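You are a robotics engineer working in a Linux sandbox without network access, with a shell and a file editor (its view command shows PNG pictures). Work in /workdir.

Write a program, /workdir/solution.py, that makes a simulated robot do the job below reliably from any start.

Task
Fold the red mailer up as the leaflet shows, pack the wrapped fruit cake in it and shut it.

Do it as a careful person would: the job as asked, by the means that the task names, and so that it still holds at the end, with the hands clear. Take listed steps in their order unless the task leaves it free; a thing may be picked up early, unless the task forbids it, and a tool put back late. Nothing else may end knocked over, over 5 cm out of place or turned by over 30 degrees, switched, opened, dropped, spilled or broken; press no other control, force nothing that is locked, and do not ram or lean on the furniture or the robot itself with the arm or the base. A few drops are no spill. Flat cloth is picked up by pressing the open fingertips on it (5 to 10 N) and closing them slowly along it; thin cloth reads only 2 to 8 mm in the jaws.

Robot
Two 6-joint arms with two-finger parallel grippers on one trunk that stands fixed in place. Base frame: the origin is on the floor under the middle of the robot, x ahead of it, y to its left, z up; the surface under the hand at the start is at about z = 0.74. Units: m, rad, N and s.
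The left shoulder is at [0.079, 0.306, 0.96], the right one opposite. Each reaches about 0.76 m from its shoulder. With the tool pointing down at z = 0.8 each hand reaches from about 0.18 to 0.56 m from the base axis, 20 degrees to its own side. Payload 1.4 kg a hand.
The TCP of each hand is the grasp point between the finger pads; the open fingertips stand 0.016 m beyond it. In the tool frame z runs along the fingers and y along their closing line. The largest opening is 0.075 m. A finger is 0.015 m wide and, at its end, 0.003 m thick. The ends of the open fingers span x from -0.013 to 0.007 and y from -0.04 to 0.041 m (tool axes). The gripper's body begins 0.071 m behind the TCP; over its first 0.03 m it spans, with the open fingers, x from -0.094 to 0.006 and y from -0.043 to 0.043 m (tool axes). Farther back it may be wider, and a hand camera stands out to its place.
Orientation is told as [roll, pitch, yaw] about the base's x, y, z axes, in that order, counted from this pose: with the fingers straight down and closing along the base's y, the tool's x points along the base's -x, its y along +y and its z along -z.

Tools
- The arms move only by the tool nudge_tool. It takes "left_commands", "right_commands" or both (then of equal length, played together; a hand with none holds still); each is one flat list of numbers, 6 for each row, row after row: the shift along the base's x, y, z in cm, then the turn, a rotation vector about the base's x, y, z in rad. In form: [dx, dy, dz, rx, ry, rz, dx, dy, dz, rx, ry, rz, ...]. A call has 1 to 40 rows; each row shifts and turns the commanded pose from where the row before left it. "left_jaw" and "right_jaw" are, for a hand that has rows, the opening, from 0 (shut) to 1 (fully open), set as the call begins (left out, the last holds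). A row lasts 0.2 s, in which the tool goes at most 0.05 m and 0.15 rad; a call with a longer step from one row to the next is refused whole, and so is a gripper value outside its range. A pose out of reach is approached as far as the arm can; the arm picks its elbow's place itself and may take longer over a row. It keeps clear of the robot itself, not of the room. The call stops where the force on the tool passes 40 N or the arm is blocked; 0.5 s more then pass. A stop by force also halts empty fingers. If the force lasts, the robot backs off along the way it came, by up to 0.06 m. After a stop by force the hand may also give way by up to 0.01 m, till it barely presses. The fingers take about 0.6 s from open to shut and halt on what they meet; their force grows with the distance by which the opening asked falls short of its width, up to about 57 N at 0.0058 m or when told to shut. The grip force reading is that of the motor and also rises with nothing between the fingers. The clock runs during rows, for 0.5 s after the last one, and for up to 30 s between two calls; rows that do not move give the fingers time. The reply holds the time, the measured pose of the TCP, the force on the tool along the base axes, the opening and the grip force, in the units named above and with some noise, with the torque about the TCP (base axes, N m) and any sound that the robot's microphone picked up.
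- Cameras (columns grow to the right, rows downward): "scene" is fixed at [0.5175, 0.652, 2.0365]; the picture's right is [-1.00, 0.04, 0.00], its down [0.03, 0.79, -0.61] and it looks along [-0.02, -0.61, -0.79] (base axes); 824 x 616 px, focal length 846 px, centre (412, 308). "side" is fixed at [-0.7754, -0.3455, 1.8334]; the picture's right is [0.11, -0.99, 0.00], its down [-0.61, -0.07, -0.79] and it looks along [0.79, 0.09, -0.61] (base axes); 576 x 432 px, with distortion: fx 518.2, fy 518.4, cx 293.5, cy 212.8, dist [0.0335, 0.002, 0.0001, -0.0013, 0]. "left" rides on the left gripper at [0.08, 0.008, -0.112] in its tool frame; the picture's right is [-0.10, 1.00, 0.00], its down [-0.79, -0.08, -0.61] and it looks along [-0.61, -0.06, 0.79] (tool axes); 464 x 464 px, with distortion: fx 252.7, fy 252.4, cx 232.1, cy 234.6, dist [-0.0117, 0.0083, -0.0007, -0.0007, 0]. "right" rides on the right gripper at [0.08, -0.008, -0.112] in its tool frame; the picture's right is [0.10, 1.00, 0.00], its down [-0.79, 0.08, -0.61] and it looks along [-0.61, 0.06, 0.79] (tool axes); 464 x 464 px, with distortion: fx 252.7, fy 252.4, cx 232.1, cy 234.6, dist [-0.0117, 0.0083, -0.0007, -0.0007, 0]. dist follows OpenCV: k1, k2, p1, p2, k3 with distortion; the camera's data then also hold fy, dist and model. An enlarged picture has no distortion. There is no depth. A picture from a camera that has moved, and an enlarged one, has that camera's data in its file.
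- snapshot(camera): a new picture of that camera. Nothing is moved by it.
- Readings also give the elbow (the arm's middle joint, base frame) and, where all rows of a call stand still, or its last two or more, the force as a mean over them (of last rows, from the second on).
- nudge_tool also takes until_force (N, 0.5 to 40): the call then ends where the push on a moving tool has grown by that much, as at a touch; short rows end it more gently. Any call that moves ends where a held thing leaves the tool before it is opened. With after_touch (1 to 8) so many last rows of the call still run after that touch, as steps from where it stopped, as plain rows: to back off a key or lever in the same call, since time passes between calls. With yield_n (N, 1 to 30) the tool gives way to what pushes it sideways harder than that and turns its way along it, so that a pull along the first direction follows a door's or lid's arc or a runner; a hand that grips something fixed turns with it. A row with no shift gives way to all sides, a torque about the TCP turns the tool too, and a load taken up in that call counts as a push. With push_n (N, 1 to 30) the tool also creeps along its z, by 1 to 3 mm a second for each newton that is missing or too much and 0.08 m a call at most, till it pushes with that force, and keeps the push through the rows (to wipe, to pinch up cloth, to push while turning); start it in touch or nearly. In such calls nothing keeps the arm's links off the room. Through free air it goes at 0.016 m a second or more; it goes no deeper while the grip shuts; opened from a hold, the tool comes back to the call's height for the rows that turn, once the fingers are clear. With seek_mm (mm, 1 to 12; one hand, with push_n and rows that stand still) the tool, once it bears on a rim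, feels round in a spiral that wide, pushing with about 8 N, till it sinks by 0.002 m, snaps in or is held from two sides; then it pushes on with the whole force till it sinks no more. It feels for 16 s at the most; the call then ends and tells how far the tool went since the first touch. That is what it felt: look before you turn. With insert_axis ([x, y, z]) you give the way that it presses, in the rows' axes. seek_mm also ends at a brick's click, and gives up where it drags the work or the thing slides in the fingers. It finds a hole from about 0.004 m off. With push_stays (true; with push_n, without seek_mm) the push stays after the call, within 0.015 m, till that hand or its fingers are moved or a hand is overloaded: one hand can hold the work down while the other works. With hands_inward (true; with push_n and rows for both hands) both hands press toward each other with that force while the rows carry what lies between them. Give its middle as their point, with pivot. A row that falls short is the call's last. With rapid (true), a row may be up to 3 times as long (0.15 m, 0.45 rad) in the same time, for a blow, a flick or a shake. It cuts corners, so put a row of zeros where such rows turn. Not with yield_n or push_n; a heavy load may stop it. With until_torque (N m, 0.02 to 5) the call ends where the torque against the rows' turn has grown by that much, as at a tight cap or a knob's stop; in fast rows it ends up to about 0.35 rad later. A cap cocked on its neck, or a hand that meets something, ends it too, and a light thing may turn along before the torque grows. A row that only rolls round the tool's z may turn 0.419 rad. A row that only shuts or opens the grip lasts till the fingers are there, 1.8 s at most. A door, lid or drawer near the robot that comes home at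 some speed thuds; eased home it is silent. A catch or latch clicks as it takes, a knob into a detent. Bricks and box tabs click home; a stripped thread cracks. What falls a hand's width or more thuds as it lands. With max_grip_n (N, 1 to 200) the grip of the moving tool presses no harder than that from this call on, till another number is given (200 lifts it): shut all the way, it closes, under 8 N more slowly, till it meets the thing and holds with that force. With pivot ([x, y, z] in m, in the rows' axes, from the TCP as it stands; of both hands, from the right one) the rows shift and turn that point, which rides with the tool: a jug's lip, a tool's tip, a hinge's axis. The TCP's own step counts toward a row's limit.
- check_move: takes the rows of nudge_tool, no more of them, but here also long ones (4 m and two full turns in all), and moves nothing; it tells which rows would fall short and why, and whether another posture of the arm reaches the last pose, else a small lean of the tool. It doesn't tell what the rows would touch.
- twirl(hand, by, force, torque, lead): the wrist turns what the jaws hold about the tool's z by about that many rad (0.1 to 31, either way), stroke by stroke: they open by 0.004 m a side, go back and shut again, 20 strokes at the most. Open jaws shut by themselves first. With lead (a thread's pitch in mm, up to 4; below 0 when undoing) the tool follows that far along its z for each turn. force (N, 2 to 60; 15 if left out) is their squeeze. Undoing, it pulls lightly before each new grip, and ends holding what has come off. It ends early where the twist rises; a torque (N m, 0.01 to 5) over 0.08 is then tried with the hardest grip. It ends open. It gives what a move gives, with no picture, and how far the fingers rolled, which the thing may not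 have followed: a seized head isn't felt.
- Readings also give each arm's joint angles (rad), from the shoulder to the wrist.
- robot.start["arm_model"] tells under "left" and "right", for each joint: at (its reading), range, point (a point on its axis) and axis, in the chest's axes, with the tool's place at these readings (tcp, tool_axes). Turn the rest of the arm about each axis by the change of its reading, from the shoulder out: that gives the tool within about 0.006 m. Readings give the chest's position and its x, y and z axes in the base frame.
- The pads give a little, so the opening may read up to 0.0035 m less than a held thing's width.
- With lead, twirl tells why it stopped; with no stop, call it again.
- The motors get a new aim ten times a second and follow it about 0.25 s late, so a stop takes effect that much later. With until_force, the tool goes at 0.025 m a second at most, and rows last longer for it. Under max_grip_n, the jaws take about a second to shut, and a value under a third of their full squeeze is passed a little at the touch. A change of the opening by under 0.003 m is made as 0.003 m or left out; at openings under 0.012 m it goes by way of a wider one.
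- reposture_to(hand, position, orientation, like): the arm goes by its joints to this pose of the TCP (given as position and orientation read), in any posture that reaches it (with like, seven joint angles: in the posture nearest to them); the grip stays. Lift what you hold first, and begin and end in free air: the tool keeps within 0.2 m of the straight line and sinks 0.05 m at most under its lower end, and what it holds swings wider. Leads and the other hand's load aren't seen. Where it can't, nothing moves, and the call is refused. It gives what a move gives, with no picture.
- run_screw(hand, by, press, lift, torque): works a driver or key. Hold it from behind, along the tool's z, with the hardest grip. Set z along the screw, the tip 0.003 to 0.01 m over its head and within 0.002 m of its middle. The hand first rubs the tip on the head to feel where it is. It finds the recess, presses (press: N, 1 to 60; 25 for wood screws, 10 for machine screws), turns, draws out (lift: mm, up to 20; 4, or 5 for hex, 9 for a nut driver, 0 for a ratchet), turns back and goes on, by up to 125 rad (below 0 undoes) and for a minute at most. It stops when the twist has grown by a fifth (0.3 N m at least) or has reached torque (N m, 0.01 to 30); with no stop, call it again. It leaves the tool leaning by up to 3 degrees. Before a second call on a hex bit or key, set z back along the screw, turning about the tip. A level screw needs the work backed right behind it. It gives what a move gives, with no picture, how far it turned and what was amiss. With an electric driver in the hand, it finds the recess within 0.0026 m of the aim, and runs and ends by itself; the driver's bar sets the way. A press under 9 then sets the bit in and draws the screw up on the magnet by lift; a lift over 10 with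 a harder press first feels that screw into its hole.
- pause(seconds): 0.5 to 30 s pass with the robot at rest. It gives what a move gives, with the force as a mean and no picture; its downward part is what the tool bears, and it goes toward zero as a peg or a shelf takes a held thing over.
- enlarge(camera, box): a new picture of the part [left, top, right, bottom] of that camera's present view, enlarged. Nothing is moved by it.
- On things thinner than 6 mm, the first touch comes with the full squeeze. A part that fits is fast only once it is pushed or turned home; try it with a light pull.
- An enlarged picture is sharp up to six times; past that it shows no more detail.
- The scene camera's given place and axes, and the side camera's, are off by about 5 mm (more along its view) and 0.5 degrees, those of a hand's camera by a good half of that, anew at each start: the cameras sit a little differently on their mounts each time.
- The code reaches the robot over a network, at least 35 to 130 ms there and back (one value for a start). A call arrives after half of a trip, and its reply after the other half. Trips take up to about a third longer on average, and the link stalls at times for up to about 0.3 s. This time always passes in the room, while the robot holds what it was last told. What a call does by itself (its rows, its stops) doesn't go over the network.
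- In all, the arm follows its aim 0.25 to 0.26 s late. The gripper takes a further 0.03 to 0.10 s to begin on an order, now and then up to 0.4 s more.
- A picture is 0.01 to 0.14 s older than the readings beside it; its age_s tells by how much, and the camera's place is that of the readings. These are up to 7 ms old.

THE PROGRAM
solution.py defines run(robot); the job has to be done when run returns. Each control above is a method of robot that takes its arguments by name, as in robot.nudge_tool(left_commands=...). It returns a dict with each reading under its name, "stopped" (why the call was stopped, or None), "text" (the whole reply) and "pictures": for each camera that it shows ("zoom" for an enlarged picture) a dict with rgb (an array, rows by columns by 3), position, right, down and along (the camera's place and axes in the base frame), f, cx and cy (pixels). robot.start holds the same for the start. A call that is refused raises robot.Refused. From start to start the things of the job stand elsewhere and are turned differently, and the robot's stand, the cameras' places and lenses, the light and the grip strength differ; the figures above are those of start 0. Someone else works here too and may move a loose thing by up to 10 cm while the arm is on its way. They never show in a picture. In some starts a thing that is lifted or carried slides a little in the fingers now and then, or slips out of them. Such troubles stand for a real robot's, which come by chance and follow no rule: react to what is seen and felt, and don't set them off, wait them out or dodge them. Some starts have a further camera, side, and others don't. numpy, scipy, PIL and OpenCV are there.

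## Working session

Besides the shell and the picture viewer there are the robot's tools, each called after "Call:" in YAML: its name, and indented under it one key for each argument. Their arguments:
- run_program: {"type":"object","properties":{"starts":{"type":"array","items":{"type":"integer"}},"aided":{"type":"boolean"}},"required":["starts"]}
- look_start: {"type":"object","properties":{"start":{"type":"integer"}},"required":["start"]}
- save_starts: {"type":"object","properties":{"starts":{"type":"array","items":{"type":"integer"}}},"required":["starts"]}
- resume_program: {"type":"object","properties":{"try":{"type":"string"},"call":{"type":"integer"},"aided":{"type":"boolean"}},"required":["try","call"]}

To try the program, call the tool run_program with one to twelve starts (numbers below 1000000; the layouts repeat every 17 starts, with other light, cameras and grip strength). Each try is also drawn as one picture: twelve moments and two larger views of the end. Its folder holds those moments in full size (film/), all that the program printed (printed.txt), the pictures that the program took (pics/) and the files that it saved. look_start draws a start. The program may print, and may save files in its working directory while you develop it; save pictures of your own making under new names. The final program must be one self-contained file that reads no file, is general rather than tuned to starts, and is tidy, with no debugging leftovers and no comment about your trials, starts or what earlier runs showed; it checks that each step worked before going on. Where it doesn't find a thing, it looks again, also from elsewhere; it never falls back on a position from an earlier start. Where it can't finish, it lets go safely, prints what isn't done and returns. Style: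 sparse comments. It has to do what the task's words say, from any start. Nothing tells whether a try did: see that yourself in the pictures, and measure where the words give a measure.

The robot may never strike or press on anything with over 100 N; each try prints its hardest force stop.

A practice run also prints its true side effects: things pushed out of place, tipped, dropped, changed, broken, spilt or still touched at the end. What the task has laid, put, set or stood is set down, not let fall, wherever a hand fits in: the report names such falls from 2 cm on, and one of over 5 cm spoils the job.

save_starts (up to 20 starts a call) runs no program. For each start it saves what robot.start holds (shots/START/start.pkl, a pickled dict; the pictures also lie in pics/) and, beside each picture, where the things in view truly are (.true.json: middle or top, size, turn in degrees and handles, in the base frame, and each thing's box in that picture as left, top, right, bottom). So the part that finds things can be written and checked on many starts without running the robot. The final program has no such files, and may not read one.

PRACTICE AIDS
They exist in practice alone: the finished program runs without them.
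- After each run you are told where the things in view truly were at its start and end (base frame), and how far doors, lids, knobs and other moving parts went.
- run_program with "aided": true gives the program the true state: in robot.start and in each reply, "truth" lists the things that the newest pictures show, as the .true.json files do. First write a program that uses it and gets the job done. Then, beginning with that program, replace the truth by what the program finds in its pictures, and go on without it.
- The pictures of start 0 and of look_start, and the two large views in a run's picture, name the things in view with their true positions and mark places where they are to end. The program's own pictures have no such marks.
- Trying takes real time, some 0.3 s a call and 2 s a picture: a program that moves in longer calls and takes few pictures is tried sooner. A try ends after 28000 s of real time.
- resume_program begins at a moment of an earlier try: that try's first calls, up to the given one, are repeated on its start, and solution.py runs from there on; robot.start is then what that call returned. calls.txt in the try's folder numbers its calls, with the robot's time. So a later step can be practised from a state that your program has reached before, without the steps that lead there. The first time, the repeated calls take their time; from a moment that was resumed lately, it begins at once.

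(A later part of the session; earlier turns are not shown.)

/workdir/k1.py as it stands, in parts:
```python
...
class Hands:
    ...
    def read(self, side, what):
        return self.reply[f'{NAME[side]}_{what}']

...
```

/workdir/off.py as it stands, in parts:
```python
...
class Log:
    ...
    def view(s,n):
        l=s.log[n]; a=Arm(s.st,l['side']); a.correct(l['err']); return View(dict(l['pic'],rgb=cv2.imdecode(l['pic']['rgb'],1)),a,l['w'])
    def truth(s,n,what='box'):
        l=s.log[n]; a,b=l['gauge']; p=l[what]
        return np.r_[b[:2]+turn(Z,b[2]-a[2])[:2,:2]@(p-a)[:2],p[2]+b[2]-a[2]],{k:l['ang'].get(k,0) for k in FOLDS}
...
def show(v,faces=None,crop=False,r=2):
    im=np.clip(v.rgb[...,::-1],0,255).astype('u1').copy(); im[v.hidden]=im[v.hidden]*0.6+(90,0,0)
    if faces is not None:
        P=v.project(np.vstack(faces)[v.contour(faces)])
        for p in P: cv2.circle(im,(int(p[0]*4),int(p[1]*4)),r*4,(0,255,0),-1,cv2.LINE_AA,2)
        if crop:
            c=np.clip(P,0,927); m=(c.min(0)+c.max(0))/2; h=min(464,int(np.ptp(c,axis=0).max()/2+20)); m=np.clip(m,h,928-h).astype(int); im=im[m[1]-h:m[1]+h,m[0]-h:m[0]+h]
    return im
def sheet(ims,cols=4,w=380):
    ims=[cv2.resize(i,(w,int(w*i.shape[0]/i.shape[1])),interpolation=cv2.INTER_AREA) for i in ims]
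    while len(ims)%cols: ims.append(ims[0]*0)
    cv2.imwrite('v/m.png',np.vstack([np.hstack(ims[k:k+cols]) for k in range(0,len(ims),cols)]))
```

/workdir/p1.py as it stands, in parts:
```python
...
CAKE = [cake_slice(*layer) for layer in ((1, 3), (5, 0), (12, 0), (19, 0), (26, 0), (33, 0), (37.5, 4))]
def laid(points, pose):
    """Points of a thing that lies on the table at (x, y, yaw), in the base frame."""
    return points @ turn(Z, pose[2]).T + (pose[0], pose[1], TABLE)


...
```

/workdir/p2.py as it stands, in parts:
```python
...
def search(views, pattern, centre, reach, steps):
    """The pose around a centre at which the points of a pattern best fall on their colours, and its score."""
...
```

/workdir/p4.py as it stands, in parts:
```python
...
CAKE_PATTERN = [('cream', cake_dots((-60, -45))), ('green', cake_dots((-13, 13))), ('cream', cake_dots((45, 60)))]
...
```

Call:
run_program:
  starts: [5,11,14]
  aided: true

```text
start 5: the program ran to its end; ended at 267 s after 148 calls; force stops 0; side effects: none; picture: runs/074_start5/film.png
truly, at the start (base frame, m): red mailer middle [0.3, -0.205, 0.741], turned -136.0 degrees; wrapped fruit cake middle [0.687, 0.044, 0.759], turned -79.0 degrees; red mailer inside top [0.303, -0.208, 0.743], turned -136.0 degrees; red mailer right outer wall middle [0.199, -0.302, 0.741], turned to 0.0 degrees (shut 90.0, open 0.0); red mailer right back ear middle [0.268, -0.363, 0.741], turned to 0.0 degrees (shut 90.0, open 0.0); red mailer back wall middle [0.365, -0.273, 0.741], turned to -0.0 degrees (shut 90.0, open 0.0); red mailer right wall top middle [0.174, -0.326, 0.741], turned to 0.0 degrees (shut 90.0, open 0.0); red mailer right front ear middle [0.141, -0.23, 0.741], turned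 to -0.0 degrees (shut 90.0, open 0.0); red mailer right inner wall middle [0.149, -0.349, 0.741], turned to 0.0 degrees (shut 90.0, open 0.0); red mailer front wall middle [0.236, -0.138, 0.741], turned to 0.0 degrees (shut 90.0, open 0.0); red mailer right lid wing middle [0.341, -0.422, 0.741], turned to 0.0 degrees (shut 90.0, open 0.0); red mailer lid middle [0.428, -0.339, 0.741], turned to -0.0 degrees (shut 90.0, open 0.0); red mailer left back ear middle [0.46, -0.18, 0.741], turned to 0.0 degrees (shut 90.0, open 0.0); red mailer left outer wall middle [0.402, -0.109, 0.741], turned to 0.0 degrees (shut 90.0, open 0.0); red mailer left front ear middle [0.333, -0.047, 0.741], turned to -0.0 degrees (shut 90.0, open 0.0); red mailer left lid wing middle [0.516, -0.256, 0.741], turned to 0.0 degrees (shut 90.0, open 0.0)
truly, at the end (base frame, m): red mailer middle [0.3, -0.205, 0.741], turned -136.0 degrees; wrapped fruit cake middle [0.681, -0.002, 0.759], turned -64.0 degrees; red mailer inside top [0.303, -0.208, 0.743], turned -136.0 degrees; red mailer back wall middle [0.365, -0.273, 0.741], turned to -0.0 degrees (shut 90.0, open 0.0); red mailer lid middle [0.428, -0.339, 0.741], turned to -0.0 degrees (shut 90.0, open 0.0); red mailer left inner wall middle [0.452, -0.061, 0.741], turned to 0.0 degrees (shut 90.0, open 0.0); red mailer right lid wing middle [0.341, -0.422, 0.741], turned to 0.0 degrees (shut 90.0, open 0.0); red mailer right back ear middle [0.268, -0.363, 0.741], turned to 0.0 degrees (shut 90.0, open 0.0); red mailer left wall top middle [0.427, -0.084, 0.741], turned to 0.0 degrees (shut 90.0, open 0.0); red mailer left front ear middle [0.333, -0.047, 0.741], turned to -0.0 degrees (shut 90.0, open 0.0); red mailer left outer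 wall middle [0.402, -0.109, 0.741], turned to 0.0 degrees (shut 90.0, open 0.0); red mailer tuck flap middle [0.488, -0.402, 0.741], turned to -0.0 degrees (shut 90.0, open 0.0); red mailer right outer wall middle [0.199, -0.302, 0.741], turned to 0.0 degrees (shut 90.0, open 0.0); red mailer left lid wing middle [0.516, -0.256, 0.741], turned to 0.0 degrees (shut 90.0, open 0.0); red mailer left back ear middle [0.46, -0.18, 0.741], turned to 0.0 degrees (shut 90.0, open 0.0); red mailer front wall middle [0.236, -0.138, 0.741], turned to 0.0 degrees (shut 90.0, open 0.0)
truly, parts that move: red mailer right outer wall turns from 90 (shut) to 0 (open) degrees: 0 at the start, 0 to 0 on the way, 0 at the end; red mailer right back ear turns from 90 (shut) to 0 (open) degrees: 0 at the start, 0 to 0 on the way, 0 at the end; red mailer back wall turns from 90 (shut) to 0 (open) degrees: -0 at the start, -0 to -0 on the way, -0 at the end; red mailer right wall top turns from 90 (shut) to 0 (open) degrees: 0 at the start, 0 to 0 on the way, 0 at the end; red mailer right front ear turns from 90 (shut) to 0 (open) degrees: -0 at the start, -0 to -0 on the way, -0 at the end; red mailer right inner wall turns from 90 (shut) to 0 (open) degrees: 0 at the start, 0 to 0 on the way, 0 at the end; red mailer front wall turns from 90 (shut) to 0 (open) degrees: 0 at the start, 0 to 0 on the way, 0 at the end; red mailer right lid wing turns from 90 (shut) to 0 (open) degrees: 0 at the start, 0 to 0 on the way, 0 at the end
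cal 2/6 [312.4 -196.7 -45.9] true [ 300. -205.  -46.] rms 0.45
cal 8/12 [309.7 -188.6 -44.8] true [ 300. -205.  -46.] rms 1.22
   cake ('[691 72 102]', (4, 397, 644), '[-0.6 4.2 -0.4]')
room -43.0 202 [374 -60 -26] [392 -48 0] [392 -48 0] right
> park_cake #28 t46
   turned l[35 58 15] e[5 0 -3] F[1 -1 0] w0.0 box[-178 427 -147]/0 cake[-43 14 -167]/0
look #38 bad 0.000 [309 -190 -45] err [-1.1 -1.3 0.2]
   cake None
> park_cake #38 t64
   turned l[33 58 15] e[3 0 -3] F[0 -1 0] w0.0 cake[-45 14 -166]/0
look #48 bad 0.000 [309 -190 -45] err [-0.7 -1.3 0.2]
   cake None
> park_cake #48 t82
   turned l[33 58 16] e[3 0 -2] F[-1 -1 -1] w0.0
look #58 bad 0.000 [309 -190 -45] err [-0.9 -1.6 0.2]
   cake None
> park_cake #58 t101
   turned l[32 58 16] e[2 0 -2] F[0 -1 -1] w0.0
look #68 bad 0.000 [309 -190 -45] err [-0.5 -1.4 0.2]
   cake None
> park_cake #68 t119
   turned l[32 59 14] e[2 1 -4] F[0 0 0] w0.0
look #78 bad 0.000 [309 -190 -45] err [-1.0 -1.4 0.1]
   cake None
> park_cake #78 t138
   turned l[32 59 14] e[2 1 -4] F[-1 -1 0] w0.0
look #88 bad 0.000 [309 -190 -45] err [-0.5 -1.2 0.2]
   cake None
> park_cake #88 t156
   turned l[32 59 14] e[2 1 -4] F[-2 -1 -1] w0.0 cake[-47 15 -165]/0
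look #98 bad 0.000 [309 -190 -45] err [-0.3 -1.3 0.2]
   cake None
> park_cake #98 t174
   turned l[32 58 14] e[2 0 -4] F[0 -2 -1] w0.0
look #108 bad 0.000 [309 -190 -45] err [-0.6 -1.2 0.2]
   cake None
> park_cake #108 t193
   turned l[31 59 14] e[1 1 -4] F[0 -1 -1] w0.0
look #118 bad 0.000 [309 -190 -45] err [-0.8 -1.4 0.2]
   cake None
> park_cake #118 t211
   turned l[31 59 14] e[1 1 -4] F[-1 -2 0] w0.0
look #128 bad 0.000 [309 -190 -45] err [-0.4 -1.3 0.2]
   cake None
> park_cake #128 t230
   turned l[31 58 14] e[1 0 -4] F[-1 -2 1] w0.0
look #138 bad 0.000 [309 -190 -45] err [-0.5 -1.7 0.2]
   cake None
> park_cake #138 t248
   turned l[30 59 14] e[0 1 -4] F[-2 -2 -1] w0.0
look #148 bad 0.000 [309 -190 -45] err [-0.4 -1.6 0.1]
   cake None
GAVE UP the mailer and the cake could not be put in place

start 11: the program crashed; ended at 73 s after 44 calls; force stops 0; side effects: none; picture: runs/074_start11/film.png
truly, at the start (base frame, m): red mailer middle [0.434, -0.155, 0.741], turned -118.0 degrees; wrapped fruit cake middle [0.615, 0.187, 0.759], turned 133.0 degrees; red mailer inside top [0.437, -0.157, 0.743], turned -118.0 degrees; red mailer right front ear middle [0.291, -0.23, 0.741], turned to -0.0 degrees (shut 90.0, open 0.0); red mailer right outer wall middle [0.369, -0.279, 0.741], turned to 0.0 degrees (shut 90.0, open 0.0); red mailer right wall top middle [0.353, -0.31, 0.741], turned to 0.0 degrees (shut 90.0, open 0.0); red mailer front wall middle [0.352, -0.112, 0.741], turned to 0.0 degrees (shut 90.0, open 0.0); red mailer right inner wall middle [0.337, -0.341, 0.741], turned to 0.0 degrees (shut 90.0, open 0.0); egg box middle [0.43, 0.6, 0.895], turned -90.0 degrees; red mailer right back ear middle [0.454, -0.315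, 0.741], turned to 0.0 degrees (shut 90.0, open 0.0); red mailer back wall middle [0.516, -0.198, 0.741], turned to -0.0 degrees (shut 90.0, open 0.0); red mailer left front ear middle [0.414, 0.005, 0.741], turned to -0.0 degrees (shut 90.0, open 0.0); red mailer left outer wall middle [0.499, -0.031, 0.741], turned to 0.0 degrees (shut 90.0, open 0.0); red mailer right lid wing middle [0.542, -0.348, 0.741], turned to 0.0 degrees (shut 90.0, open 0.0); red mailer lid middle [0.597, -0.241, 0.741], turned to -0.0 degrees (shut 90.0, open 0.0); red mailer left back ear middle [0.576, -0.08, 0.741], turned to 0.0 degrees (shut 90.0, open 0.0)
truly, at the end (base frame, m): red mailer middle [0.434, -0.155, 0.741], turned -118.0 degrees; wrapped fruit cake middle [0.56, 0.332, 0.759], turned -176.0 degrees; red mailer inside top [0.437, -0.157, 0.743], turned -118.0 degrees; red mailer right back ear middle [0.454, -0.315, 0.741], turned to 0.0 degrees (shut 90.0, open 0.0); red mailer right outer wall middle [0.369, -0.279, 0.741], turned to 0.0 degrees (shut 90.0, open 0.0); red mailer left inner wall middle [0.531, 0.03, 0.741], turned to 0.0 degrees (shut 90.0, open 0.0); red mailer left front ear middle [0.414, 0.005, 0.741], turned to -0.0 degrees (shut 90.0, open 0.0); red mailer right wall top middle [0.353, -0.31, 0.741], turned to 0.0 degrees (shut 90.0, open 0.0); red mailer left wall top middle [0.515, 0.0, 0.741], turned to 0.0 degrees (shut 90.0, open 0.0); red mailer left outer wall middle [0.499, -0.031, 0.741], turned to 0.0 degrees (shut 90.0, open 0.0); red mailer right inner wall middle [0.337, -0.341, 0.741], turned to 0.0 degrees (shut 90.0, open 0.0); red mailer right lid wing middle [0.542, -0.348, 0.741], turned to 0.0 degrees (shut 90.0, open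 0.0); red mailer back wall middle [0.516, -0.198, 0.741], turned to -0.0 degrees (shut 90.0, open 0.0); red mailer right front ear middle [0.291, -0.23, 0.741], turned to -0.0 degrees (shut 90.0, open 0.0); red mailer left back ear middle [0.576, -0.08, 0.741], turned to 0.0 degrees (shut 90.0, open 0.0); red mailer lid middle [0.597, -0.241, 0.741], turned to -0.0 degrees (shut 90.0, open 0.0)
truly, parts that move: red mailer right front ear turns from 90 (shut) to 0 (open) degrees: -0 at the start, -0 to -0 on the way, -0 at the end; red mailer right outer wall turns from 90 (shut) to 0 (open) degrees: 0 at the start, 0 to 0 on the way, 0 at the end; red mailer right wall top turns from 90 (shut) to 0 (open) degrees: 0 at the start, 0 to 0 on the way, 0 at the end; red mailer front wall turns from 90 (shut) to 0 (open) degrees: 0 at the start, 0 to 0 on the way, 0 at the end; red mailer right inner wall turns from 90 (shut) to 0 (open) degrees: 0 at the start, 0 to 0 on the way, 0 at the end; red mailer right back ear turns from 90 (shut) to 0 (open) degrees: 0 at the start, 0 to 0 on the way, 0 at the end; red mailer back wall turns from 90 (shut) to 0 (open) degrees: -0 at the start, -0 to -0 on the way, -0 at the end; red mailer left front ear turns from 90 (shut) to 0 (open) degrees: -0 at the start, -0 to -0 on the way, -0 at the end
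cal 4/6 [434.3 -165.1 -29.5] true [ 434. -155.  -28.] rms 0.69
cal 8/10 [435.8 -168.1 -29.5] true [ 434. -155.  -28.] rms 0.62
   cake ('[630 169 -49]', (7, 1075, 1091), '[5.0 -0.0 -0.6]')
room -1.5 308 [407 42 -2] [392 -3 0] [392 -15 0] right
> park_cake #28 t46
   cake ('[630 168 -50]', (1, 106, 122), '[4.9 -1.6 -1.2]')
   shifted l[-147 60 30] e[-2 -2 -2] F[1 3 -3] w55.1 box[130 -366 20]/0 cake[-148 54 -129]/1
   left cake l[-162 41 111] e[-1 0 1] F[2 1 0] w74.9
Traceback (most recent call last):
  File "solution.py", line 1663, in run
    play(robot, job, job.set_out, job.raise_ends, job.turn_in_ears, job.lock_sides, job.pack, job.shut)
    ~~~~^^^^^^^^^^^^^^^^^^^^^^^^^^^^^^^^^^^^^^^^^^^^^^^^^^^^^^^^^^^^^^^^^^^^^^^^^^^^^^^^^^^^^^^^^^^^^^^
  File "solution.py", line 1649, in play
    for part in parts: part()
                       ~~~~^^
  File "solution.py", line 1488, in set_out
    self.arrange('edge')
    ~~~~~~~~~~~~^^^^^^^^
  File "solution.py", line 1464, in arrange
    self.try_to(self.park_cake, needed, room.needed(room.home, {'work': room.home}))
    ~~~~~~~~~~~^^^^^^^^^^^^^^^^^^^^^^^^^^^^^^^^^^^^^^^^^^^^^^^^^^^^^^^^^^^^^^^^^^^^^
  File "solution.py", line 1622, in try_to
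    _Job.try_to(s,action,*a,**k)
    ~~~~~~~~~~~^^^^^^^^^^^^^^^^^
  File "solution.py", line 1447, in try_to
    self.look(outcome)
    ~~~~~~~~~^^^^^^^^^
  File "solution.py", line 1361, in look
    doubt, pose, angles = find_mailer(views, self.pose, rig.angles, outcome)
                          ~~~~~~~~~~~^^^^^^^^^^^^^^^^^^^^^^^^^^^^^^^^^^^^^^^
  File "solution.py", line 1603, in find_mailer
    e=wrap(p-mine(T.box)); print(o,'err',f1(e),*['%s=%d(%d)'%(sn(k),round(a[k]),round(T.ang[k])) for k in a if k in outcome or abs(a[k]-T.ang[k])>5])
                                                                                                                                        ~~~~~^^^
KeyError: 'flap'

start 14: the program ran to its end; ended at 977 s after 514 calls; force stops 0; side effects: none; picture: runs/074_start14/film.png
truly, at the start (base frame, m): red mailer middle [0.388, -0.013, 0.741], turned -112.0 degrees; wrapped fruit cake middle [0.745, 0.204, 0.759], turned -23.0 degrees; red mailer inside top [0.391, -0.015, 0.743], turned -112.0 degrees; leaflet middle [0.33, -0.499, 0.873], turned -137.0 degrees; red mailer right inner wall middle [0.308, -0.207, 0.741], turned to 0.0 degrees (shut 90.0, open 0.0); red mailer right wall top middle [0.321, -0.175, 0.741], turned to 0.0 degrees (shut 90.0, open 0.0); red mailer right outer wall middle [0.334, -0.143, 0.741], turned to 0.0 degrees (shut 90.0, open 0.0); red mailer right back ear middle [0.422, -0.17, 0.741], turned to 0.0 degrees (shut 90.0, open 0.0); red mailer right front ear middle [0.253, -0.101, 0.741], turned to -0.0 degrees (shut 90.0, open 0.0); red mailer right lid wing middle [0.513, -0.195, 0.741], turned to 0.0 degrees (shut 90.0, open 0.0); red mailer left inner wall middle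 [0.467, 0.18, 0.741], turned to 0.0 degrees (shut 90.0, open 0.0); red mailer left front ear middle [0.353, 0.144, 0.741], turned to -0.0 degrees (shut 90.0, open 0.0)
truly, at the end (base frame, m): red mailer middle [0.448, 0.074, 0.741], turned -80.0 degrees; wrapped fruit cake middle [0.745, 0.204, 0.759], turned -23.0 degrees; red mailer inside top [0.452, 0.075, 0.743], turned -80.0 degrees; red mailer left lid wing middle [0.487, 0.204, 0.865], turned to -1.2 degrees (shut 90.0, open 0.0); red mailer right lid wing middle [0.529, -0.033, 0.865], turned to 3.9 degrees (shut 90.0, open 0.0); red mailer tuck flap middle [0.506, 0.085, 0.952], turned to 1.2 degrees (shut 90.0, open 0.0); red mailer right wall top middle [0.467, -0.029, 0.805], turned to 80.4 degrees (shut 90.0, open 0.0); red mailer left wall top middle [0.429, 0.178, 0.805], turned to 81.1 degrees (shut 90.0, open 0.0); red mailer lid middle [0.508, 0.085, 0.864], turned to 1.4 degrees (shut 90.0, open 0.0); red mailer right outer wall middle [0.468, -0.032, 0.773], turned to 89.6 degrees (shut 90.0, open 0.0); red mailer right inner wall middle [0.467, -0.025, 0.775], turned to 98.8 degrees (shut 90.0, open 0.0); red mailer right back ear middle [0.501, -0.023, 0.772], turned to 89.5 degrees (shut 90.0, open 0.0); red mailer left outer wall middle [0.429, 0.181, 0.773], turned to 89.6 degrees (shut 90.0, open 0.0); red mailer left inner wall middle [0.43, 0.174, 0.775], turned to 98.2 degrees (shut 90.0, open 0.0); red mailer left back ear middle [0.463, 0.184, 0.772], turned to 89.5 degrees (shut 90.0, open 0.0); red mailer right front ear middle [0.434, -0.035, 0.772], turned to 89.5 degrees (shut 90.0, open 0.0)
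truly, parts that move: red mailer right inner wall turns from 90 (shut) to 0 (open) degrees: 0 at the start, 0 to 107.3 on the way, 98.8 at the end; red mailer right wall top turns from 90 (shut) to 0 (open) degrees: 0 at the start, -0.7 to 99.1 on the way, 80.4 at the end; red mailer right outer wall turns from 90 (shut) to 0 (open) degrees: 0 at the start, -0.5 to 90 on the way, 89.6 at the end; red mailer right back ear turns from 90 (shut) to 0 (open) degrees: 0 at the start, -37.9 to 154.8 on the way, 89.5 at the end; red mailer right front ear turns from 90 (shut) to 0 (open) degrees: -0 at the start, -10 to 158.4 on the way, 89.5 at the end; red mailer right lid wing turns from 90 (shut) to 0 (open) degrees: 0 at the start, -1.3 to 3.9 on the way, 3.9 at the end; red mailer left inner wall turns from 90 (shut) to 0 (open) degrees: 0 at the start, 0 to 107.3 on the way, 98.2 at the end; red mailer left front ear turns from 90 (shut) to 0 (open) degrees: -0 at the start, -10 to 148.6 on the way, 89.5 at the end
 2 7] F[-2 -1 21] w8.8 Rr=80 <heard: click, click>
      grip 32  89.7 80.2 100.2 tab [32.0 -102.0 1.8]
   up r[-45 -149 171] e[0 1 1] F[1 1 1] w25.8 box[3 5 -1]/0
   let go l[-62 97 92] e[0 0 0] F[1 0 -1] w28.1 Ri=99
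   touch r[16 -98 77] e[16 5 12] F[1 -2 8] w0.0 box[8 20 5]/4
   press r[11 -124 44] e[11 -21 -21] F[2 -3 12] w0.0 box[5 19 6]/2 Rw=0
Trying again: a finger slid off the card
look #409 bad 0.000 [435 78 11] err [1.0 0.9 0.5] fr=91(90) ba=90(89) Rfe=90(90) Rbe=90(90) Ro=91(90) Rr=81(80) Ri=98(99)
   cake ('[729 210 -23]', (2, 353, 354), '[-1.5 0.8 0.0]')
> pack_cake #409 t842
   cake None
   cake ('[727 207 -23]', (2, 409, 457), '[-2.8 -1.8 -0.5]')
Trying again: the cake was not where it had been
look #424 bad 0.003 [435 77 11] err [1.2 0.2 0.7]
   cake ('[727 207 -23]', (3, 473, 569), '[-2.7 -2.1 -0.4]')
   cake None
> pack_cake #424 t861
   cake None
   cake ('[729 206 -23]', (2, 421, 453), '[-0.6 -3.2 -0.5]')
Trying again: the cake was not where it had been
look #439 bad 0.003 [435 76 11] err [1.3 -1.5 0.8]
   cake ('[729 206 -23]', (3, 529, 578), '[-0.6 -2.9 -0.4]')
   cake None
> pack_cake #439 t880
   cake None
   cake ('[729 206 -23]', (2, 412, 451), '[-0.5 -3.1 -0.5]')
Trying again: the cake was not where it had been
look #454 bad 0.003 [435 76 11] err [1.8 -1.0 0.8]
   cake ('[730 206 -23]', (3, 487, 564), '[-0.4 -2.8 -0.3]')
   cake None
> pack_cake #454 t900
   cake None
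   cake ('[729 206 -23]', (2, 421, 455), '[-0.9 -3.1 -0.3]')
Trying again: the cake was not where it had been
look #469 bad 0.003 [435 76 11] err [1.5 -1.5 0.6]
   cake ('[728 208 -23]', (3, 515, 568), '[-1.9 -1.3 -0.3]')
   cake None
> pack_cake #469 t919
   cake None
   cake ('[729 206 -23]', (2, 411, 457), '[-0.7 -3.2 -0.5]')
Trying again: the cake was not where it had been
look #484 bad 0.003 [435 75 11] err [1.4 -1.8 0.7]
   cake ('[730 207 -23]', (3, 519, 556), '[-0.1 -1.9 -0.4]')
   cake None
> pack_cake #484 t939
   cake None
   cake ('[729 206 -23]', (2, 420, 457), '[-0.7 -3.1 -0.4]')
Trying again: the cake was not where it had been
look #499 bad 0.003 [435 75 11] err [1.3 -1.7 0.8]
   cake ('[729 206 -23]', (3, 500, 571), '[-0.5 -2.7 -0.4]')
   cake None
> pack_cake #499 t958
   cake None
   cake ('[729 206 -23]', (2, 424, 459), '[-0.9 -3.0 -0.4]')
Trying again: the cake was not where it had been
look #514 bad 0.003 [435 75 11] err [1.5 -1.6 0.7]
   cake ('[729 206 -23]', (3, 518, 562), '[-0.9 -2.7 -0.4]')
   cake None
GAVE UP the cake could not be packed
```

```bash
cd /workdir && ls -la --time-style=full-iso runs/074*/printed.txt && cut -c1-210 runs/074_start14/printed.txt | head -190
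```

```text
-rw-r--r-- 1 agent agent  2132 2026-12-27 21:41:43.838340538 +0000 runs/074_start11/printed.txt
-rw-r--r-- 1 agent agent 12350 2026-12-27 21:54:33.598373005 +0000 runs/074_start14/printed.txt
-rw-r--r-- 1 agent agent  2021 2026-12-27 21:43:54.998346070 +0000 runs/074_start5/printed.txt
cal 3/6 [380.3 -7.8 -22.3] true [388. -13. -22.] rms 0.19
cal 8/11 [375.1 -11.1 -21.9] true [388. -13. -22.] rms 0.56
   cake ('[730 209 -23]', (5, 695, 805), '[-1.3 2.0 -0.5]')
room -45.0 140 [371 15 -28] [392 27 0] [428 66 4] right
> slide #28 t46
   touch l[453 182 3] e[0 0 1] F[0 0 4] w0.0 box[375 -11 -22]/0 cake[732 207 -23]/0
   press l[451 182 1] e[-2 0 -2] F[1 -1 12] w0.0
   touch r[511 -195 2] e[-1 0 1] F[0 0 0] w0.0
   press r[509 -195 0] e[-2 0 -3] F[0 1 9] w0.0
   dragged l[460 196 2] e[-8 -2 -2] F[-3 -4 11] w0.0 r[493 -184 0] e[6 -1 -3] F[5 -3 11] w0.0 box[372 2 -25]/0
look #44 bad 0.000 [369 3 -25] err [-1.6 0.7 0.2]
   cake ('[725 206 -23]', (2, 271, 324), '[-6.7 -0.7 -0.4]')
cal 15/16 [375.2 -11.0 -21.9] [370.1 2.8 -24.7] true [384.   0. -25.] rms 0.83
room -44.5 144 [374 12 -26] [392 24 0] [428 63 4] right
look #86 bad 0.000 [371 2 -25] err [0.7 -0.4 -0.1]
   cake ('[729 206 -23]', (2, 314, 314), '[-0.7 -2.6 -0.7]')
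> fold_front_wall 1 160 #86 t136
   touch r[20 15 2] e[0 0 1] F[-1 -1 5] w0.0
   press r[17 9 -4] e[-3 -6 -5] F[1 -5 26] w0.0
   edge l[-124 84 -19] e[-1 6 0] F[-7 3 5] w0.0
   arc l[-38 81 25] e[-22 3 1] F[-8 0 10] w0.0 Rfe=-9 Lfe=-9 fr=139
   off l[-79 79 47] e[-1 1 -1] F[1 1 0] w0.0 Rfe=-1 Lfe=-1 fr=83
   front done l[-79 78 109] e[-1 0 -1] F[-1 1 0] w0.0 r[19 15 107] e[-1 0 -3] F[0 0 -1] w0.0
look #103 bad 0.000 [371 3 -25] err [1.3 -1.1 -0.2] fr=84(83)
   cake ('[729 206 -24]', (2, 331, 332), '[-0.7 -3.3 -0.9]')
> slide #103 t180
   carried l[-65 38 25] e[0 0 0] F[-1 1 0] w2.4 box[12 29 24]/0
   let go l[-77 48 98] e[-1 1 -1] F[0 -1 -1] w28.2
look #117 bad 0.000 [394 23 -1] err [0.5 -0.9 -0.1]
   cake ('[728 210 -25]', (1, 185, 188), '[-2.2 0.8 -2.3]')
> lift_back_wall -1 #117 t202
   tilt l[-65 59 70] e[-1 2 -1] F[1 0 0] w2.4 box[0 11 0]/14 Lo=2 fr=79
   under r[282 -71 16] e[2 -3 0] F[0 -2 1] w0.0 box[-4 22 3]/13 Rbe=2 fr=81
   lowered l[-68 50 26] e[-4 5 1] F[-1 3 2] w2.4 box[-1 10 3]/2 Rbe=-1 ba=2 Lo=0 fr=86 li=2
   pinned l[-70 46 1] e[-6 1 -1] F[0 -1 24] w62.1 box[-1 11 3]/0 ba=0 fr=83
   arc r[82 -55 198] e[-3 0 -3] F[2 1 -1] w0.0
   back r[263 -175 82] e[1 0 -3] F[-2 0 0] w0.0
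look #137 bad 0.000 [395 33 3] err [0.6 -0.9 0.6] ba=-2(0)
   cake ('[728 209 -25]', (1, 182, 182), '[-1.9 -0.0 -2.8]')
> lift_back_wall -1 #137 t248
   tilt l[-65 59 70] e[-1 2 -1] F[0 0 -1] w2.4 box[0 11 -1]/14 fr=79
   under r[281 -71 15] e[1 -3 -1] F[-3 -2 2] w0.0 box[-5 22 2]/13 Rbe=3 fr=81
   lowered l[-69 50 27] e[-5 5 1] F[-2 4 2] w2.4 box[-1 11 2]/2 Rbe=0 ba=2 fr=86
   pinned l[-69 47 1] e[-5 2 -1] F[0 -2 24] w61.9 box[-1 13 3]/0 ba=0 fr=83
   arc r[83 -55 199] e[-3 0 -2] F[1 -1 -1] w0.0
   back r[262 -176 84] e[0 -1 -1] F[-3 0 1] w0.0
look #157 bad 0.000 [393 45 6] err [0.3 -1.4 0.0] ba=-2(0)
   cake ('[728 209 -25]', (1, 185, 186), '[-1.5 0.6 -2.4]')
> slide #157 t294
   carried l[-62 27 25] e[1 0 0] F[0 1 0] w2.4 box[0 -18 -6]/0 li=0
   let go l[-68 42 98] e[1 1 0] F[0 -1 -1] w28.2
look #171 bad 0.000 [396 25 0] err [1.0 -2.0 0.1]
   cake ('[732 206 -22]', (1, 160, 160), '[1.6 -2.7 1.1]')
> lift_back_wall -1 #171 t315
   tilt l[-64 58 71] e[-1 1 0] F[1 0 0] w2.4 box[1 10 0]/14 Lo=2 fr=79
   under r[282 -71 18] e[2 -3 2] F[3 -2 -1] w0.0 box[-5 21 3]/13 Rbe=3
   lowered l[-68 49 26] e[-4 4 1] F[-2 3 2] w2.4 box[-2 7 2]/4 Rbe=1 ba=2 fr=88 li=2
   pinned l[-69 45 1] e[-5 0 -1] F[0 -1 23] w61.5 box[-2 8 2]/0 ba=5 Lo=0 fr=83 li=4
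   arc r[95 -64 198] e[10 -9 -4] F[4 -6 2] w0.0 box[2 11 5]/0 ba=79 li=11
   back r[262 -175 82] e[0 0 -2] F[2 -1 -2] w0.0 ba=39
look #191 bad 0.000 [399 35 6] err [0.8 -0.5 0.4] ba=38(39)
   cake None
> crease_back_wall 1 150 #191 t362
   touch r[0 -206 1] e[0 -1 1] F[-1 1 4] w0.0 li=1
   press r[-2 -206 -2] e[-2 -1 -2] F[2 0 24] w0.0
   under l[256 57 99] e[1 2 2] F[1 1 1] w0.0 box[-1 1 0]/4 Ro=2
   arc l[-42 54 139] e[-3 -1 0] F[2 -2 0] w0.0 box[-1 1 0]/0 Ro=0 Rbe=-1 ba=123 li=8
   slid l[23 55 48] e[-15 0 0] F[-3 1 5] w0.0 ba=132 li=1
   pressed l[14 55 37] e[-6 0 6] F[0 -1 23] w0.0 Rbe=-9 ba=142 Lbe=-9
   off l[118 55 196] e[-1 0 1] F[1 -1 0] w0.0 box[-5 1 1]/0 Rbe=-18 ba=89 Lbe=-18
look #211 bad 0.000 [395 35 7] err [1.0 -0.6 0.3] ba=89(89) Lbe=-18(-18) Rbe=-18(-18)
   cake ('[729 205 -23]', (2, 347, 347), '[-0.5 -3.6 -0.2]')
> slide #211 t417
   carried l[-27 67 25] e[-1 0 0] F[-1 1 0] w2.4 box[37 24 -3]/0 ba=87
   let go l[-34 81 97] e[-1 1 -2] F[0 0 0] w28.2
look #225 bad 0.000 [429 63 4] err [0.3 -0.4 0.7]
   cake ('[729 209 -23]', (2, 381, 382), '[-1.5 0.1 -0.2]')
> fold_ear 1 1 160 #225 t438
   touch r[-1 -205 1] e[-1 0 1] F[0 0 3] w0.0
   press r[-3 -206 -2] e[-3 -1 -3] F[1 1 24] w0.0
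   at ear l[99 148 13] e[-1 0 0] F[0 0 0] w0.0
   ear l[48 75 35] e[2 2 1] F[-1 1 1] w0.0 ba=72 Lbe=150
   off l[-4 173 69] e[-1 0 -2] F[1 0 -1] w0.0 Lbe=90
look #241 bad 0.000 [429 62 4] err [0.6 -1.0 0.7] ba=73(72) Lbe=88(90)
   cake ('[730 206 -23]', (2, 304, 406), '[-0.3 -3.0 -0.3]')
> fold_ear -1 1 160 #241 t481
   touch l[-11 63 4] e[-1 1 2] F[-2 2 7] w0.0
   press l[-12 63 3] e[-2 1 -1] F[1 1 16] w0.0
   at ear r[101 -147 12] e[-1 1 0] F[1 0 0] w0.0
   ear r[55 -75 37] e[0 -2 -1] F[-2 0 0] w0.0 Rbe=154 ba=62
   off r[4 -173 77] e[0 0 -2] F[2 1 0] w0.0 Rbe=92 ba=66
look #257 bad 0.000 [429 63 4] err [0.7 0.2 0.7] ba=67(66) Rbe=92(92)
   cake ('[729 210 -23]', (1, 193, 193), '[-1.3 1.0 0.0]')
> fold_ear 1 1 155 #257 t525
   touch r[-1 -205 2] e[-1 0 2] F[0 0 4] w0.0
   press r[-3 -206 -3] e[-3 -1 -3] F[2 0 24] w0.0
   at ear l[-98 141 35] e[0 0 0] F[0 1 1] w0.0
   ear l[-51 76 35] e[-6 1 -2] F[-1 1 1] w0.0 Lfe=149 fr=71
   off l[-42 133 111] e[-1 1 -1] F[-1 0 0] w0.0 Lfe=88
look #273 bad 0.000 [430 62 4] err [1.1 -0.7 0.7] fr=73(71) Lfe=88(88) Ro=-5(0)
   cake ('[729 210 -23]', (1, 217, 217), '[-1.3 0.8 -0.0]')
> fold_ear -1 1 155 #273 t570
   touch l[-11 63 4] e[-1 1 2] F[-2 2 7] w0.0
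   press l[-12 62 3] e[-2 0 -1] F[-1 1 16] w0.0
   at ear r[-105 -141 31] e[0 0 -1] F[-2 0 0] w0.0
   ear r[-57 -75 38] e[-5 0 -2] F[1 0 1] w0.0 Rfe=158
   off r[-49 -132 114] e[0 0 -4] F[-1 0 -1] w0.0 Rfe=94
look #289 bad 0.000 [430 62 4] err [1.4 -0.8 0.8] fr=74(72) Rfe=99(94) Ro=-6(0)
   cake ('[729 209 -23]', (1, 202, 202), '[-1.4 0.5 -0.1]')
> crease_side 1 #289 t614
   upright l[-64 69 25] e[-3 1 -1] F[0 0 3] w2.0 box[1 1 -1]/0 fr=90
   rolled l[-64 113 48] e[-2 0 0] F[-1 -1 4] w2.0 box[1 63 0]/64 ba=70 Lo=64
   back l[-63 69 26] e[-2 1 1] F[-1 1 0] w2.0 box[0 1 -1]/0 Lo=34
   let go l[-63 54 97] e[-2 2 -2] F[0 -1 -2] w28.1 fr=83
look #306 bad 0.000 [431 62 4] err [0.5 -1.5 0.5] fr=85(83) Lo=31(34) Ro=-6(0)
   cake ('[728 207 -23]', (1, 235, 235), '[-2.1 -1.6 -0.4]')
> crease_side -1 #306 t651
   upright r[-63 -68 23] e[-1 0 -2] F[-1 -3 1] w2.0 box[2 1 -1]/0 fr=89
   rolled r[-63 -112 48] e[-1 1 1] F[-1 -1 5] w2.0 box[2 -61 -1]/65 Ro=65
   back r[-61 -68 24] e[0 0 -1] F[1 2 1] w2.0 box[2 2 0]/0 Ro=34
   let go r[-60 -53 97] e[1 0 -2] F[-1 0 -1] w28.1 fr=83
look #323 bad 0.001 [434 63 4] err [1.1 -0.7 -0.2] fr=84(83) Rfe=99(93) Ro=31(34)
   cake ('[728 208 -23]', (1, 212, 212), '[-1.7 -1.1 -0.3]')
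> roll_side 1 #323 t687
   upright r[-64 -63 22] e[-2 -1 -4] F[-1 -1 12] w2.0 box[1 1 -1]/0 fr=90
   behind l[173 56 175] e[-1 1 0] F[-1 0 0] w0.0 ba=72
   squared l[57 56 200] e[6 1 1] F[3 1 0] w0.0 ba=92 li=6
   off l[-1 230 189] e[-1 0 -1] F[2 -1 0] w0.0 ba=90 li=2
   outside l[-7 260 24] e[1 1 2] F[-1 0 1] w48.3
   roll l[-6 97 52] e[2 4 0] F[0 -1 4] w48.3 Li=18 Lr=98 Lo=89
   close l[-5 88 37] e[3 0 2] F[1 0 2] w44.4 Li=32
   close l[-5 92 24] e[3 0 2] F[2 -1 3] w35.0 Li=50
   close l[-5 96 20] e[3 0 3] F[0 0 2] w29.2 Li=58
   eased r[-62 -62 24] e[-1 0 -1] F[-2 -1 0] w2.0
   squeeze l[-4 103 21] e[4 -1 2] F[2 -2 5] w8.5 Li=107 Lr=73 ba=88
      grip 57  89.9 72.9 107.3 tab [32.0 102.0 2.6]
   open l[-7 105 20] e[1 0 0] F[1 -1 0] w14.5 Li=101 Lr=78
      grip 0  89.7 78.2 101.0 tab [32.0 100.8 2.0]
   again l[-7 105 20] e[1 0 0] F[0 0 0] w8.8
      grip 33  89.7 79.7 100.7 tab [32.0 102.1 1.8]
   slide l[-9 106 17] e[-1 1 6] F[-5 1 27] w8.8 Lr=80 <heard: click, click>
      grip 33  89.7 80.1 100.2 tab [32.0 101.9 1.8]
   up l[-46 152 170] e[-1 2 0] F[0 0 -1] w25.8
   let go r[-63 -98 88] e[-2 0 -4] F[0 0 0] w28.1 Li=99
   touch l[18 101 74] e[18 -2 9] F[0 3 7] w0.0 box[3 -15 -5]/5 Lw=-3
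   press l[-11 134 36] e[-11 31 -29] F[0 1 -1] w0.0 box[6 -16 -6]/0
Trying again: a finger slid off the card
look #359 bad 0.000 [442 47 -1] err [0.8 -1.6 0.2] fr=92(90) ba=88(88) Lfe=90(90) Lbe=90(90) Lo=90(90) Lr=81(80) Li=98(99) Rfe=99(93)
   cake ('[730 208 -23]', (2, 385, 389), '[0.4 -0.9 -0.2]')
> slide #359 t755
   carried l[-76 49 28] e[3 -1 2] F[1 -1 1] w2.4 box[-10 15 4]/0
   let go l[-76 65 100] e[1 1 1] F[1 0 0] w28.2
look #373 bad 0.001 [433 61 3] err [0.8 -1.1 -0.2] Rfe=100(93) Rr=5(0) Ri=6(0)
   cake ('[730 207 -23]', (2, 377, 390), '[-0.2 -1.3 -0.2]')
> roll_side -1 #373 t776
   upright l[-61 62 26] e[1 0 0] F[1 0 15] w2.0 box[4 1 -1]/2
   behind r[152 -55 185] e[-2 0 0] F[-3 0 1] w0.0
   squared r[55 -54 200] e[4 1 1] F[3 0 0] w0.0 ba=91 li=6 fl=3
   off r[0 -229 192] e[0 1 2] F[2 -1 0] w0.0 li=2 fl=2
   outside r[-7 -258 24] e[1 1 2] F[0 0 0] w48.5 Ro=33
   roll r[-6 -96 53] e[2 -3 2] F[0 1 5] w48.5 box[2 13 0]/0 Ri=21 Rr=99 Ro=90 Rw=2 ba=88
   close r[-4 -84 41] e[4 4 6] F[-1 0 2] w44.5 Ri=32
   close r[-4 -84 28] e[4 8 6] F[1 1 3] w37.6 Ri=46 Rfe=93
   close r[-4 -87 23] e[4 9 6] F[0 1 1] w28.7 Ri=58
   eased l[-63 69 27] e[-1 7 1] F[-2 5 7] w2.0 box[2 10 0]/0 Rbe=91
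   squeeze r[-4 -101 23] e[4 3 4] F[1 1 2] w8.5 box[4 7 -1]/0 Ri=107 Rr=73 Rfe=90
      grip 57  89.9 72.9 107.3 tab [32.0 -102.0 2.6]
   open r[-6 -102 22] e[2 3 2] F[0 0 0] w13.4 Ri=101 Rr=79
      grip 0  89.7 78.6 100.6 tab [32.0 -100.7 2.0]
   again r[-6 -103 22] e[2 2 2] F[0 1 0] w8.8
      grip 32  89.7 79.9 100.5 tab [32.0 -102.1 1.8]
   slide r[-7 -103 18] e[1 2 7] F[-2 -1 21] w8.8 Rr=80 <heard: click, click>
      grip 32  89.7 80.2 100.2 tab [32.0 -102.0 1.8]
   up r[-45 -149 171] e[0 1 1] F[1 1 1] w25.8 box[3 5 -1]/0
   let go l[-62 97 92] e[0 0 0] F[1 0 -1] w28.1 Ri=99
   touch r[16 -98 77] e[16 5 12] F[1 -2 8] w0.0 box[8 20 5]/4
   press r[11 -124 44] e[11 -21 -21] F[2 -3 12] w0.0 box[5 19 6]/2 Rw=0
Trying again: a finger slid off the card
look #409 bad 0.000 [435 78 11] err [1.0 0.9 0.5] fr=91(90) ba=90(89) Rfe=90(90) Rbe=90(90) Ro=91(90) Rr=81(80) Ri=98(99)
   cake ('[729 210 -23]', (2, 353, 354), '[-1.5 0.8 0.0]')
> pack_cake #409 t842
   cake None
   cake ('[727 207 -23]', (2, 409, 457), '[-2.8 -1.8 -0.5]')
Trying again: the cake was not where it had been
look #424 bad 0.003 [435 77 11] err [1.2 0.2 0.7]
   cake ('[727 207 -23]', (3, 473, 569), '[-2.7 -2.1 -0.4]')
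   cake None
> pack_cake #424 t861
   cake None
   cake ('[729 206 -23]', (2, 421, 453), '[-0.6 -3.2 -0.5]')
```

```bash
cd /workdir && cat > t26.py <<'E'
exec(open('off.py').read())
ims=[]
L=Log('074_start14'); m=[m for m in L.cakes if len(m[1])==1][0]; n=m[1][0]
v=L.view(n); p=L.truth(n,'cake')[0]; print(m[2],p,search([v],CAKE_PATTERN,m[2],(110,110,90),(11,11,15))); ims.append(show(v,[laid(f,p) for f in CAKE]))
L=Log('074_start11'); m=[m for m in L.cakes if len(m[1])==1][0]; n=m[1][0]
v=L.view(n); p=L.truth(n,'cake')[0]; ims.append(show(v,[laid(f,p) for f in CAKE]))
ims.append(cv2.resize(cv2.imread('runs/074_start11/pics/'+sorted(__import__('os').listdir('runs/074_start11/pics'))[0].replace('.json','.png')),(928,928)))
ims.append(cv2.resize(cv2.imread('shots/11/pics/000_scene.png'),(928,928)))
L=Log('074_start5'); m=L.cakes[1]; print(m[2])
for n in m[1]:
    v=L.view(n); p=L.truth(n,'cake')[0]; ims.append(show(v,[laid(f,p) for f in CAKE])); print(search([v],CAKE_PATTERN,m[2],(120,120,90),(11,11,15)))
sheet(ims)
E
python3 t26.py; grep -n "lift_back" -A7 runs/068_start2/printed.txt | cut -c1-170 | grep -v cake | head -60; grep -n "def lift_back_wall" -A20 old/ctx9/f1.py | cut -c1-200
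```

```text
[730.4 208.5 -23.4] [730.  208.8 -22.7] (array([752.4, 186.5, -23.4]), np.float64(0.5))
[691.   72.5 101.8]
(array([802. ,  -3.5, 101.8]), np.float64(0.0))
(array([659. ,   7.5, 146.8]), np.float64(0.125))
(array([659. ,  29.5, 131.8]), np.float64(0.5))
(array([802. , -47.5,  71.8]), np.float64(0.0))
41:> lift_back_wall -1 #122 t214
42-   tilt l[-65 53 46] e[0 4 -2] F[1 -1 0] w2.2 box[-2 3 0]/7 fr=80
43-   under r[283 -70 15] e[3 -2 -1] F[-4 -1 1] w0.0 box[-2 11 3]/7
44-   lowered l[-68 50 26] e[-3 5 0] F[-1 4 2] w2.2 box[-1 7 4]/3 fr=85
45-   pinned l[-68 44 1] e[-4 -1 -1] F[-1 -2 24] w61.4 box[-2 9 5]/0 fr=83
46-   TROUBLE arc an arm fell short of its aim r[44 -56 198] e[0 0 0] F[-1 -1 -1] w0.0 <right hand out of reach, approached as far as the arm can: row 18 (row 18: the arm
47-Trying again: an arm fell short of its aim
48-look #138 bad 0.000 [390 46 4] err [0.1 -0.9 -0.7] fr=88(83) ba=2(0) li=-3(0)
--
50:> lift_back_wall -1 #138 t248
51-   tilt l[-66 51 49] e[-2 1 0] F[1 -1 0] w2.2 box[-3 3 1]/7 fr=80
52-   under r[283 -72 18] e[3 -4 2] F[-3 -2 1] w0.0 box[-3 10 3]/7
53-   lowered l[-69 49 27] e[-5 4 1] F[-2 2 1] w2.2 box[-4 8 3]/3 fr=86
54-   pinned l[-69 41 1] e[-5 -4 -1] F[-1 -1 22] w61.9 box[-3 9 4]/0 fr=83
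55-   TROUBLE arc an arm fell short of its aim r[40 -54 197] e[0 0 0] F[-2 -1 0] w0.0 <right hand out of reach, approached as far as the arm can: row 18 (row 18: the arm 
56-Trying again: an arm fell short of its aim
57-look #154 bad 0.000 [386 55 7] err [-0.5 0.3 -0.4] fr=89(83) ba=2(0) li=-4(0)
--
59:> lift_back_wall -1 #154 t281
60-   tilt l[-64 49 47] e[0 0 -1] F[0 -1 0] w2.2 box[-1 4 0]/7 fr=80
61-   under r[285 -68 22] e[5 0 6] F[-3 -2 2] w0.0 box[-3 11 2]/6
62-   lowered l[-66 47 27] e[-1 2 1] F[0 3 2] w2.2 box[1 8 2]/5 fr=87
63-   pinned l[-68 42 1] e[-4 -3 -1] F[-1 -1 21] w61.4 box[1 9 3]/0 fr=83 ba=5 li=4
64-   TROUBLE arc an arm fell short of its aim r[33 -54 199] e[0 0 0] F[2 1 1] w0.0 box[5 12 6]/0 ba=1 li=-1 <right hand out of reach, approached as far as the arm can: r
65-Trying again: an arm fell short of its aim
66-look #170 bad 0.000 [389 68 13] err [-0.6 0.2 0.1] fr=88(82) ba=3(1) li=-5(-1)
--
79:> lift_back_wall -1 #192 t351
80-   tilt l[-67 50 49] e[-1 1 0] F[0 0 0] w2.2 box[-3 4 0]/7 fr=78 Lo=2 ba=2
81-   under r[282 -72 16] e[2 -4 0] F[-4 -1 1] w0.0 box[-4 11 2]/7
82-   lowered l[-69 49 27] e[-4 4 2] F[-1 3 0] w2.2 box[-3 10 2]/1 fr=82 ba=4 li=1
83-   pinned l[-71 43 1] e[-7 -2 -1] F[0 -1 22] w61.8 Lo=0
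84-   TROUBLE arc an arm fell short of its aim r[49 -60 197] e[0 0 0] F[0 -3 0] w0.0 box[2 16 7]/0 ba=95 li=8 <right hand out of reach, approached as far as the arm can: 
85-Trying again: an arm fell short of its aim
86-look #208 bad 0.000 [395 57 8] err [0.1 1.0 -0.5] ba=40(40) li=1(0)
124:def lift_back_wall(rig, side):
125-    """One hand tips the card by its front wall so that the other gets under the lid and lifts it."""
126-    under = behind_lid(side, 0)[1]
127-    rig.go(side, (at(side, 100, 170, 130), hand(side, 180, 40, 133)), (at(side, 275, 125, 70), under), (at(side, 275, 125, 16), under), jaws=0)
128-    grip, R = take_front(rig, -side, 45)
129-    pivot, roll = at(-side, 0, 238, 0), turn(X, side * 7)
130-    rig.go(-side, (pivot + roll @ (grip - pivot), roll @ R), hold=2, tag='tilt')
131-    rig.go(side, (at(side, 280, 68, 16), under), step=25, tag='under')
132-    rig.go(-side, (grip, R), step=10, tag='lowered')
133-    R, foot = turn(Y, 4) @ hand(-side, 90), at(-side, -64, 45, 2)
134-    rig.go(-side, (foot + 12 * Z, R), jaws=62)
135-    rig.go(-side, (foot + 5 * Z, R), (foot, R, push(-22 * Z, 32 * X)), step=5, hold=1, tag='pinned')
136-    rig.go(side, *[behind_lid(side, a) for a in np.linspace(10, 95, 12)], tag='arc')
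137-    rig.wait(3)
138-    rig.go(side, *[behind_lid(side, a, f) for a, f in ((85, 0.8), (70, 0.4), (55, 0), (33, 0))], beside_lid(side, 33), tag='back')
139-    release(rig, -side)
140-
141-
142-def crease_back_wall(rig, side, top):
143-    start = min(rig.angles['back'] - 6, 75)
144-    hold_flat(rig, -side)
```

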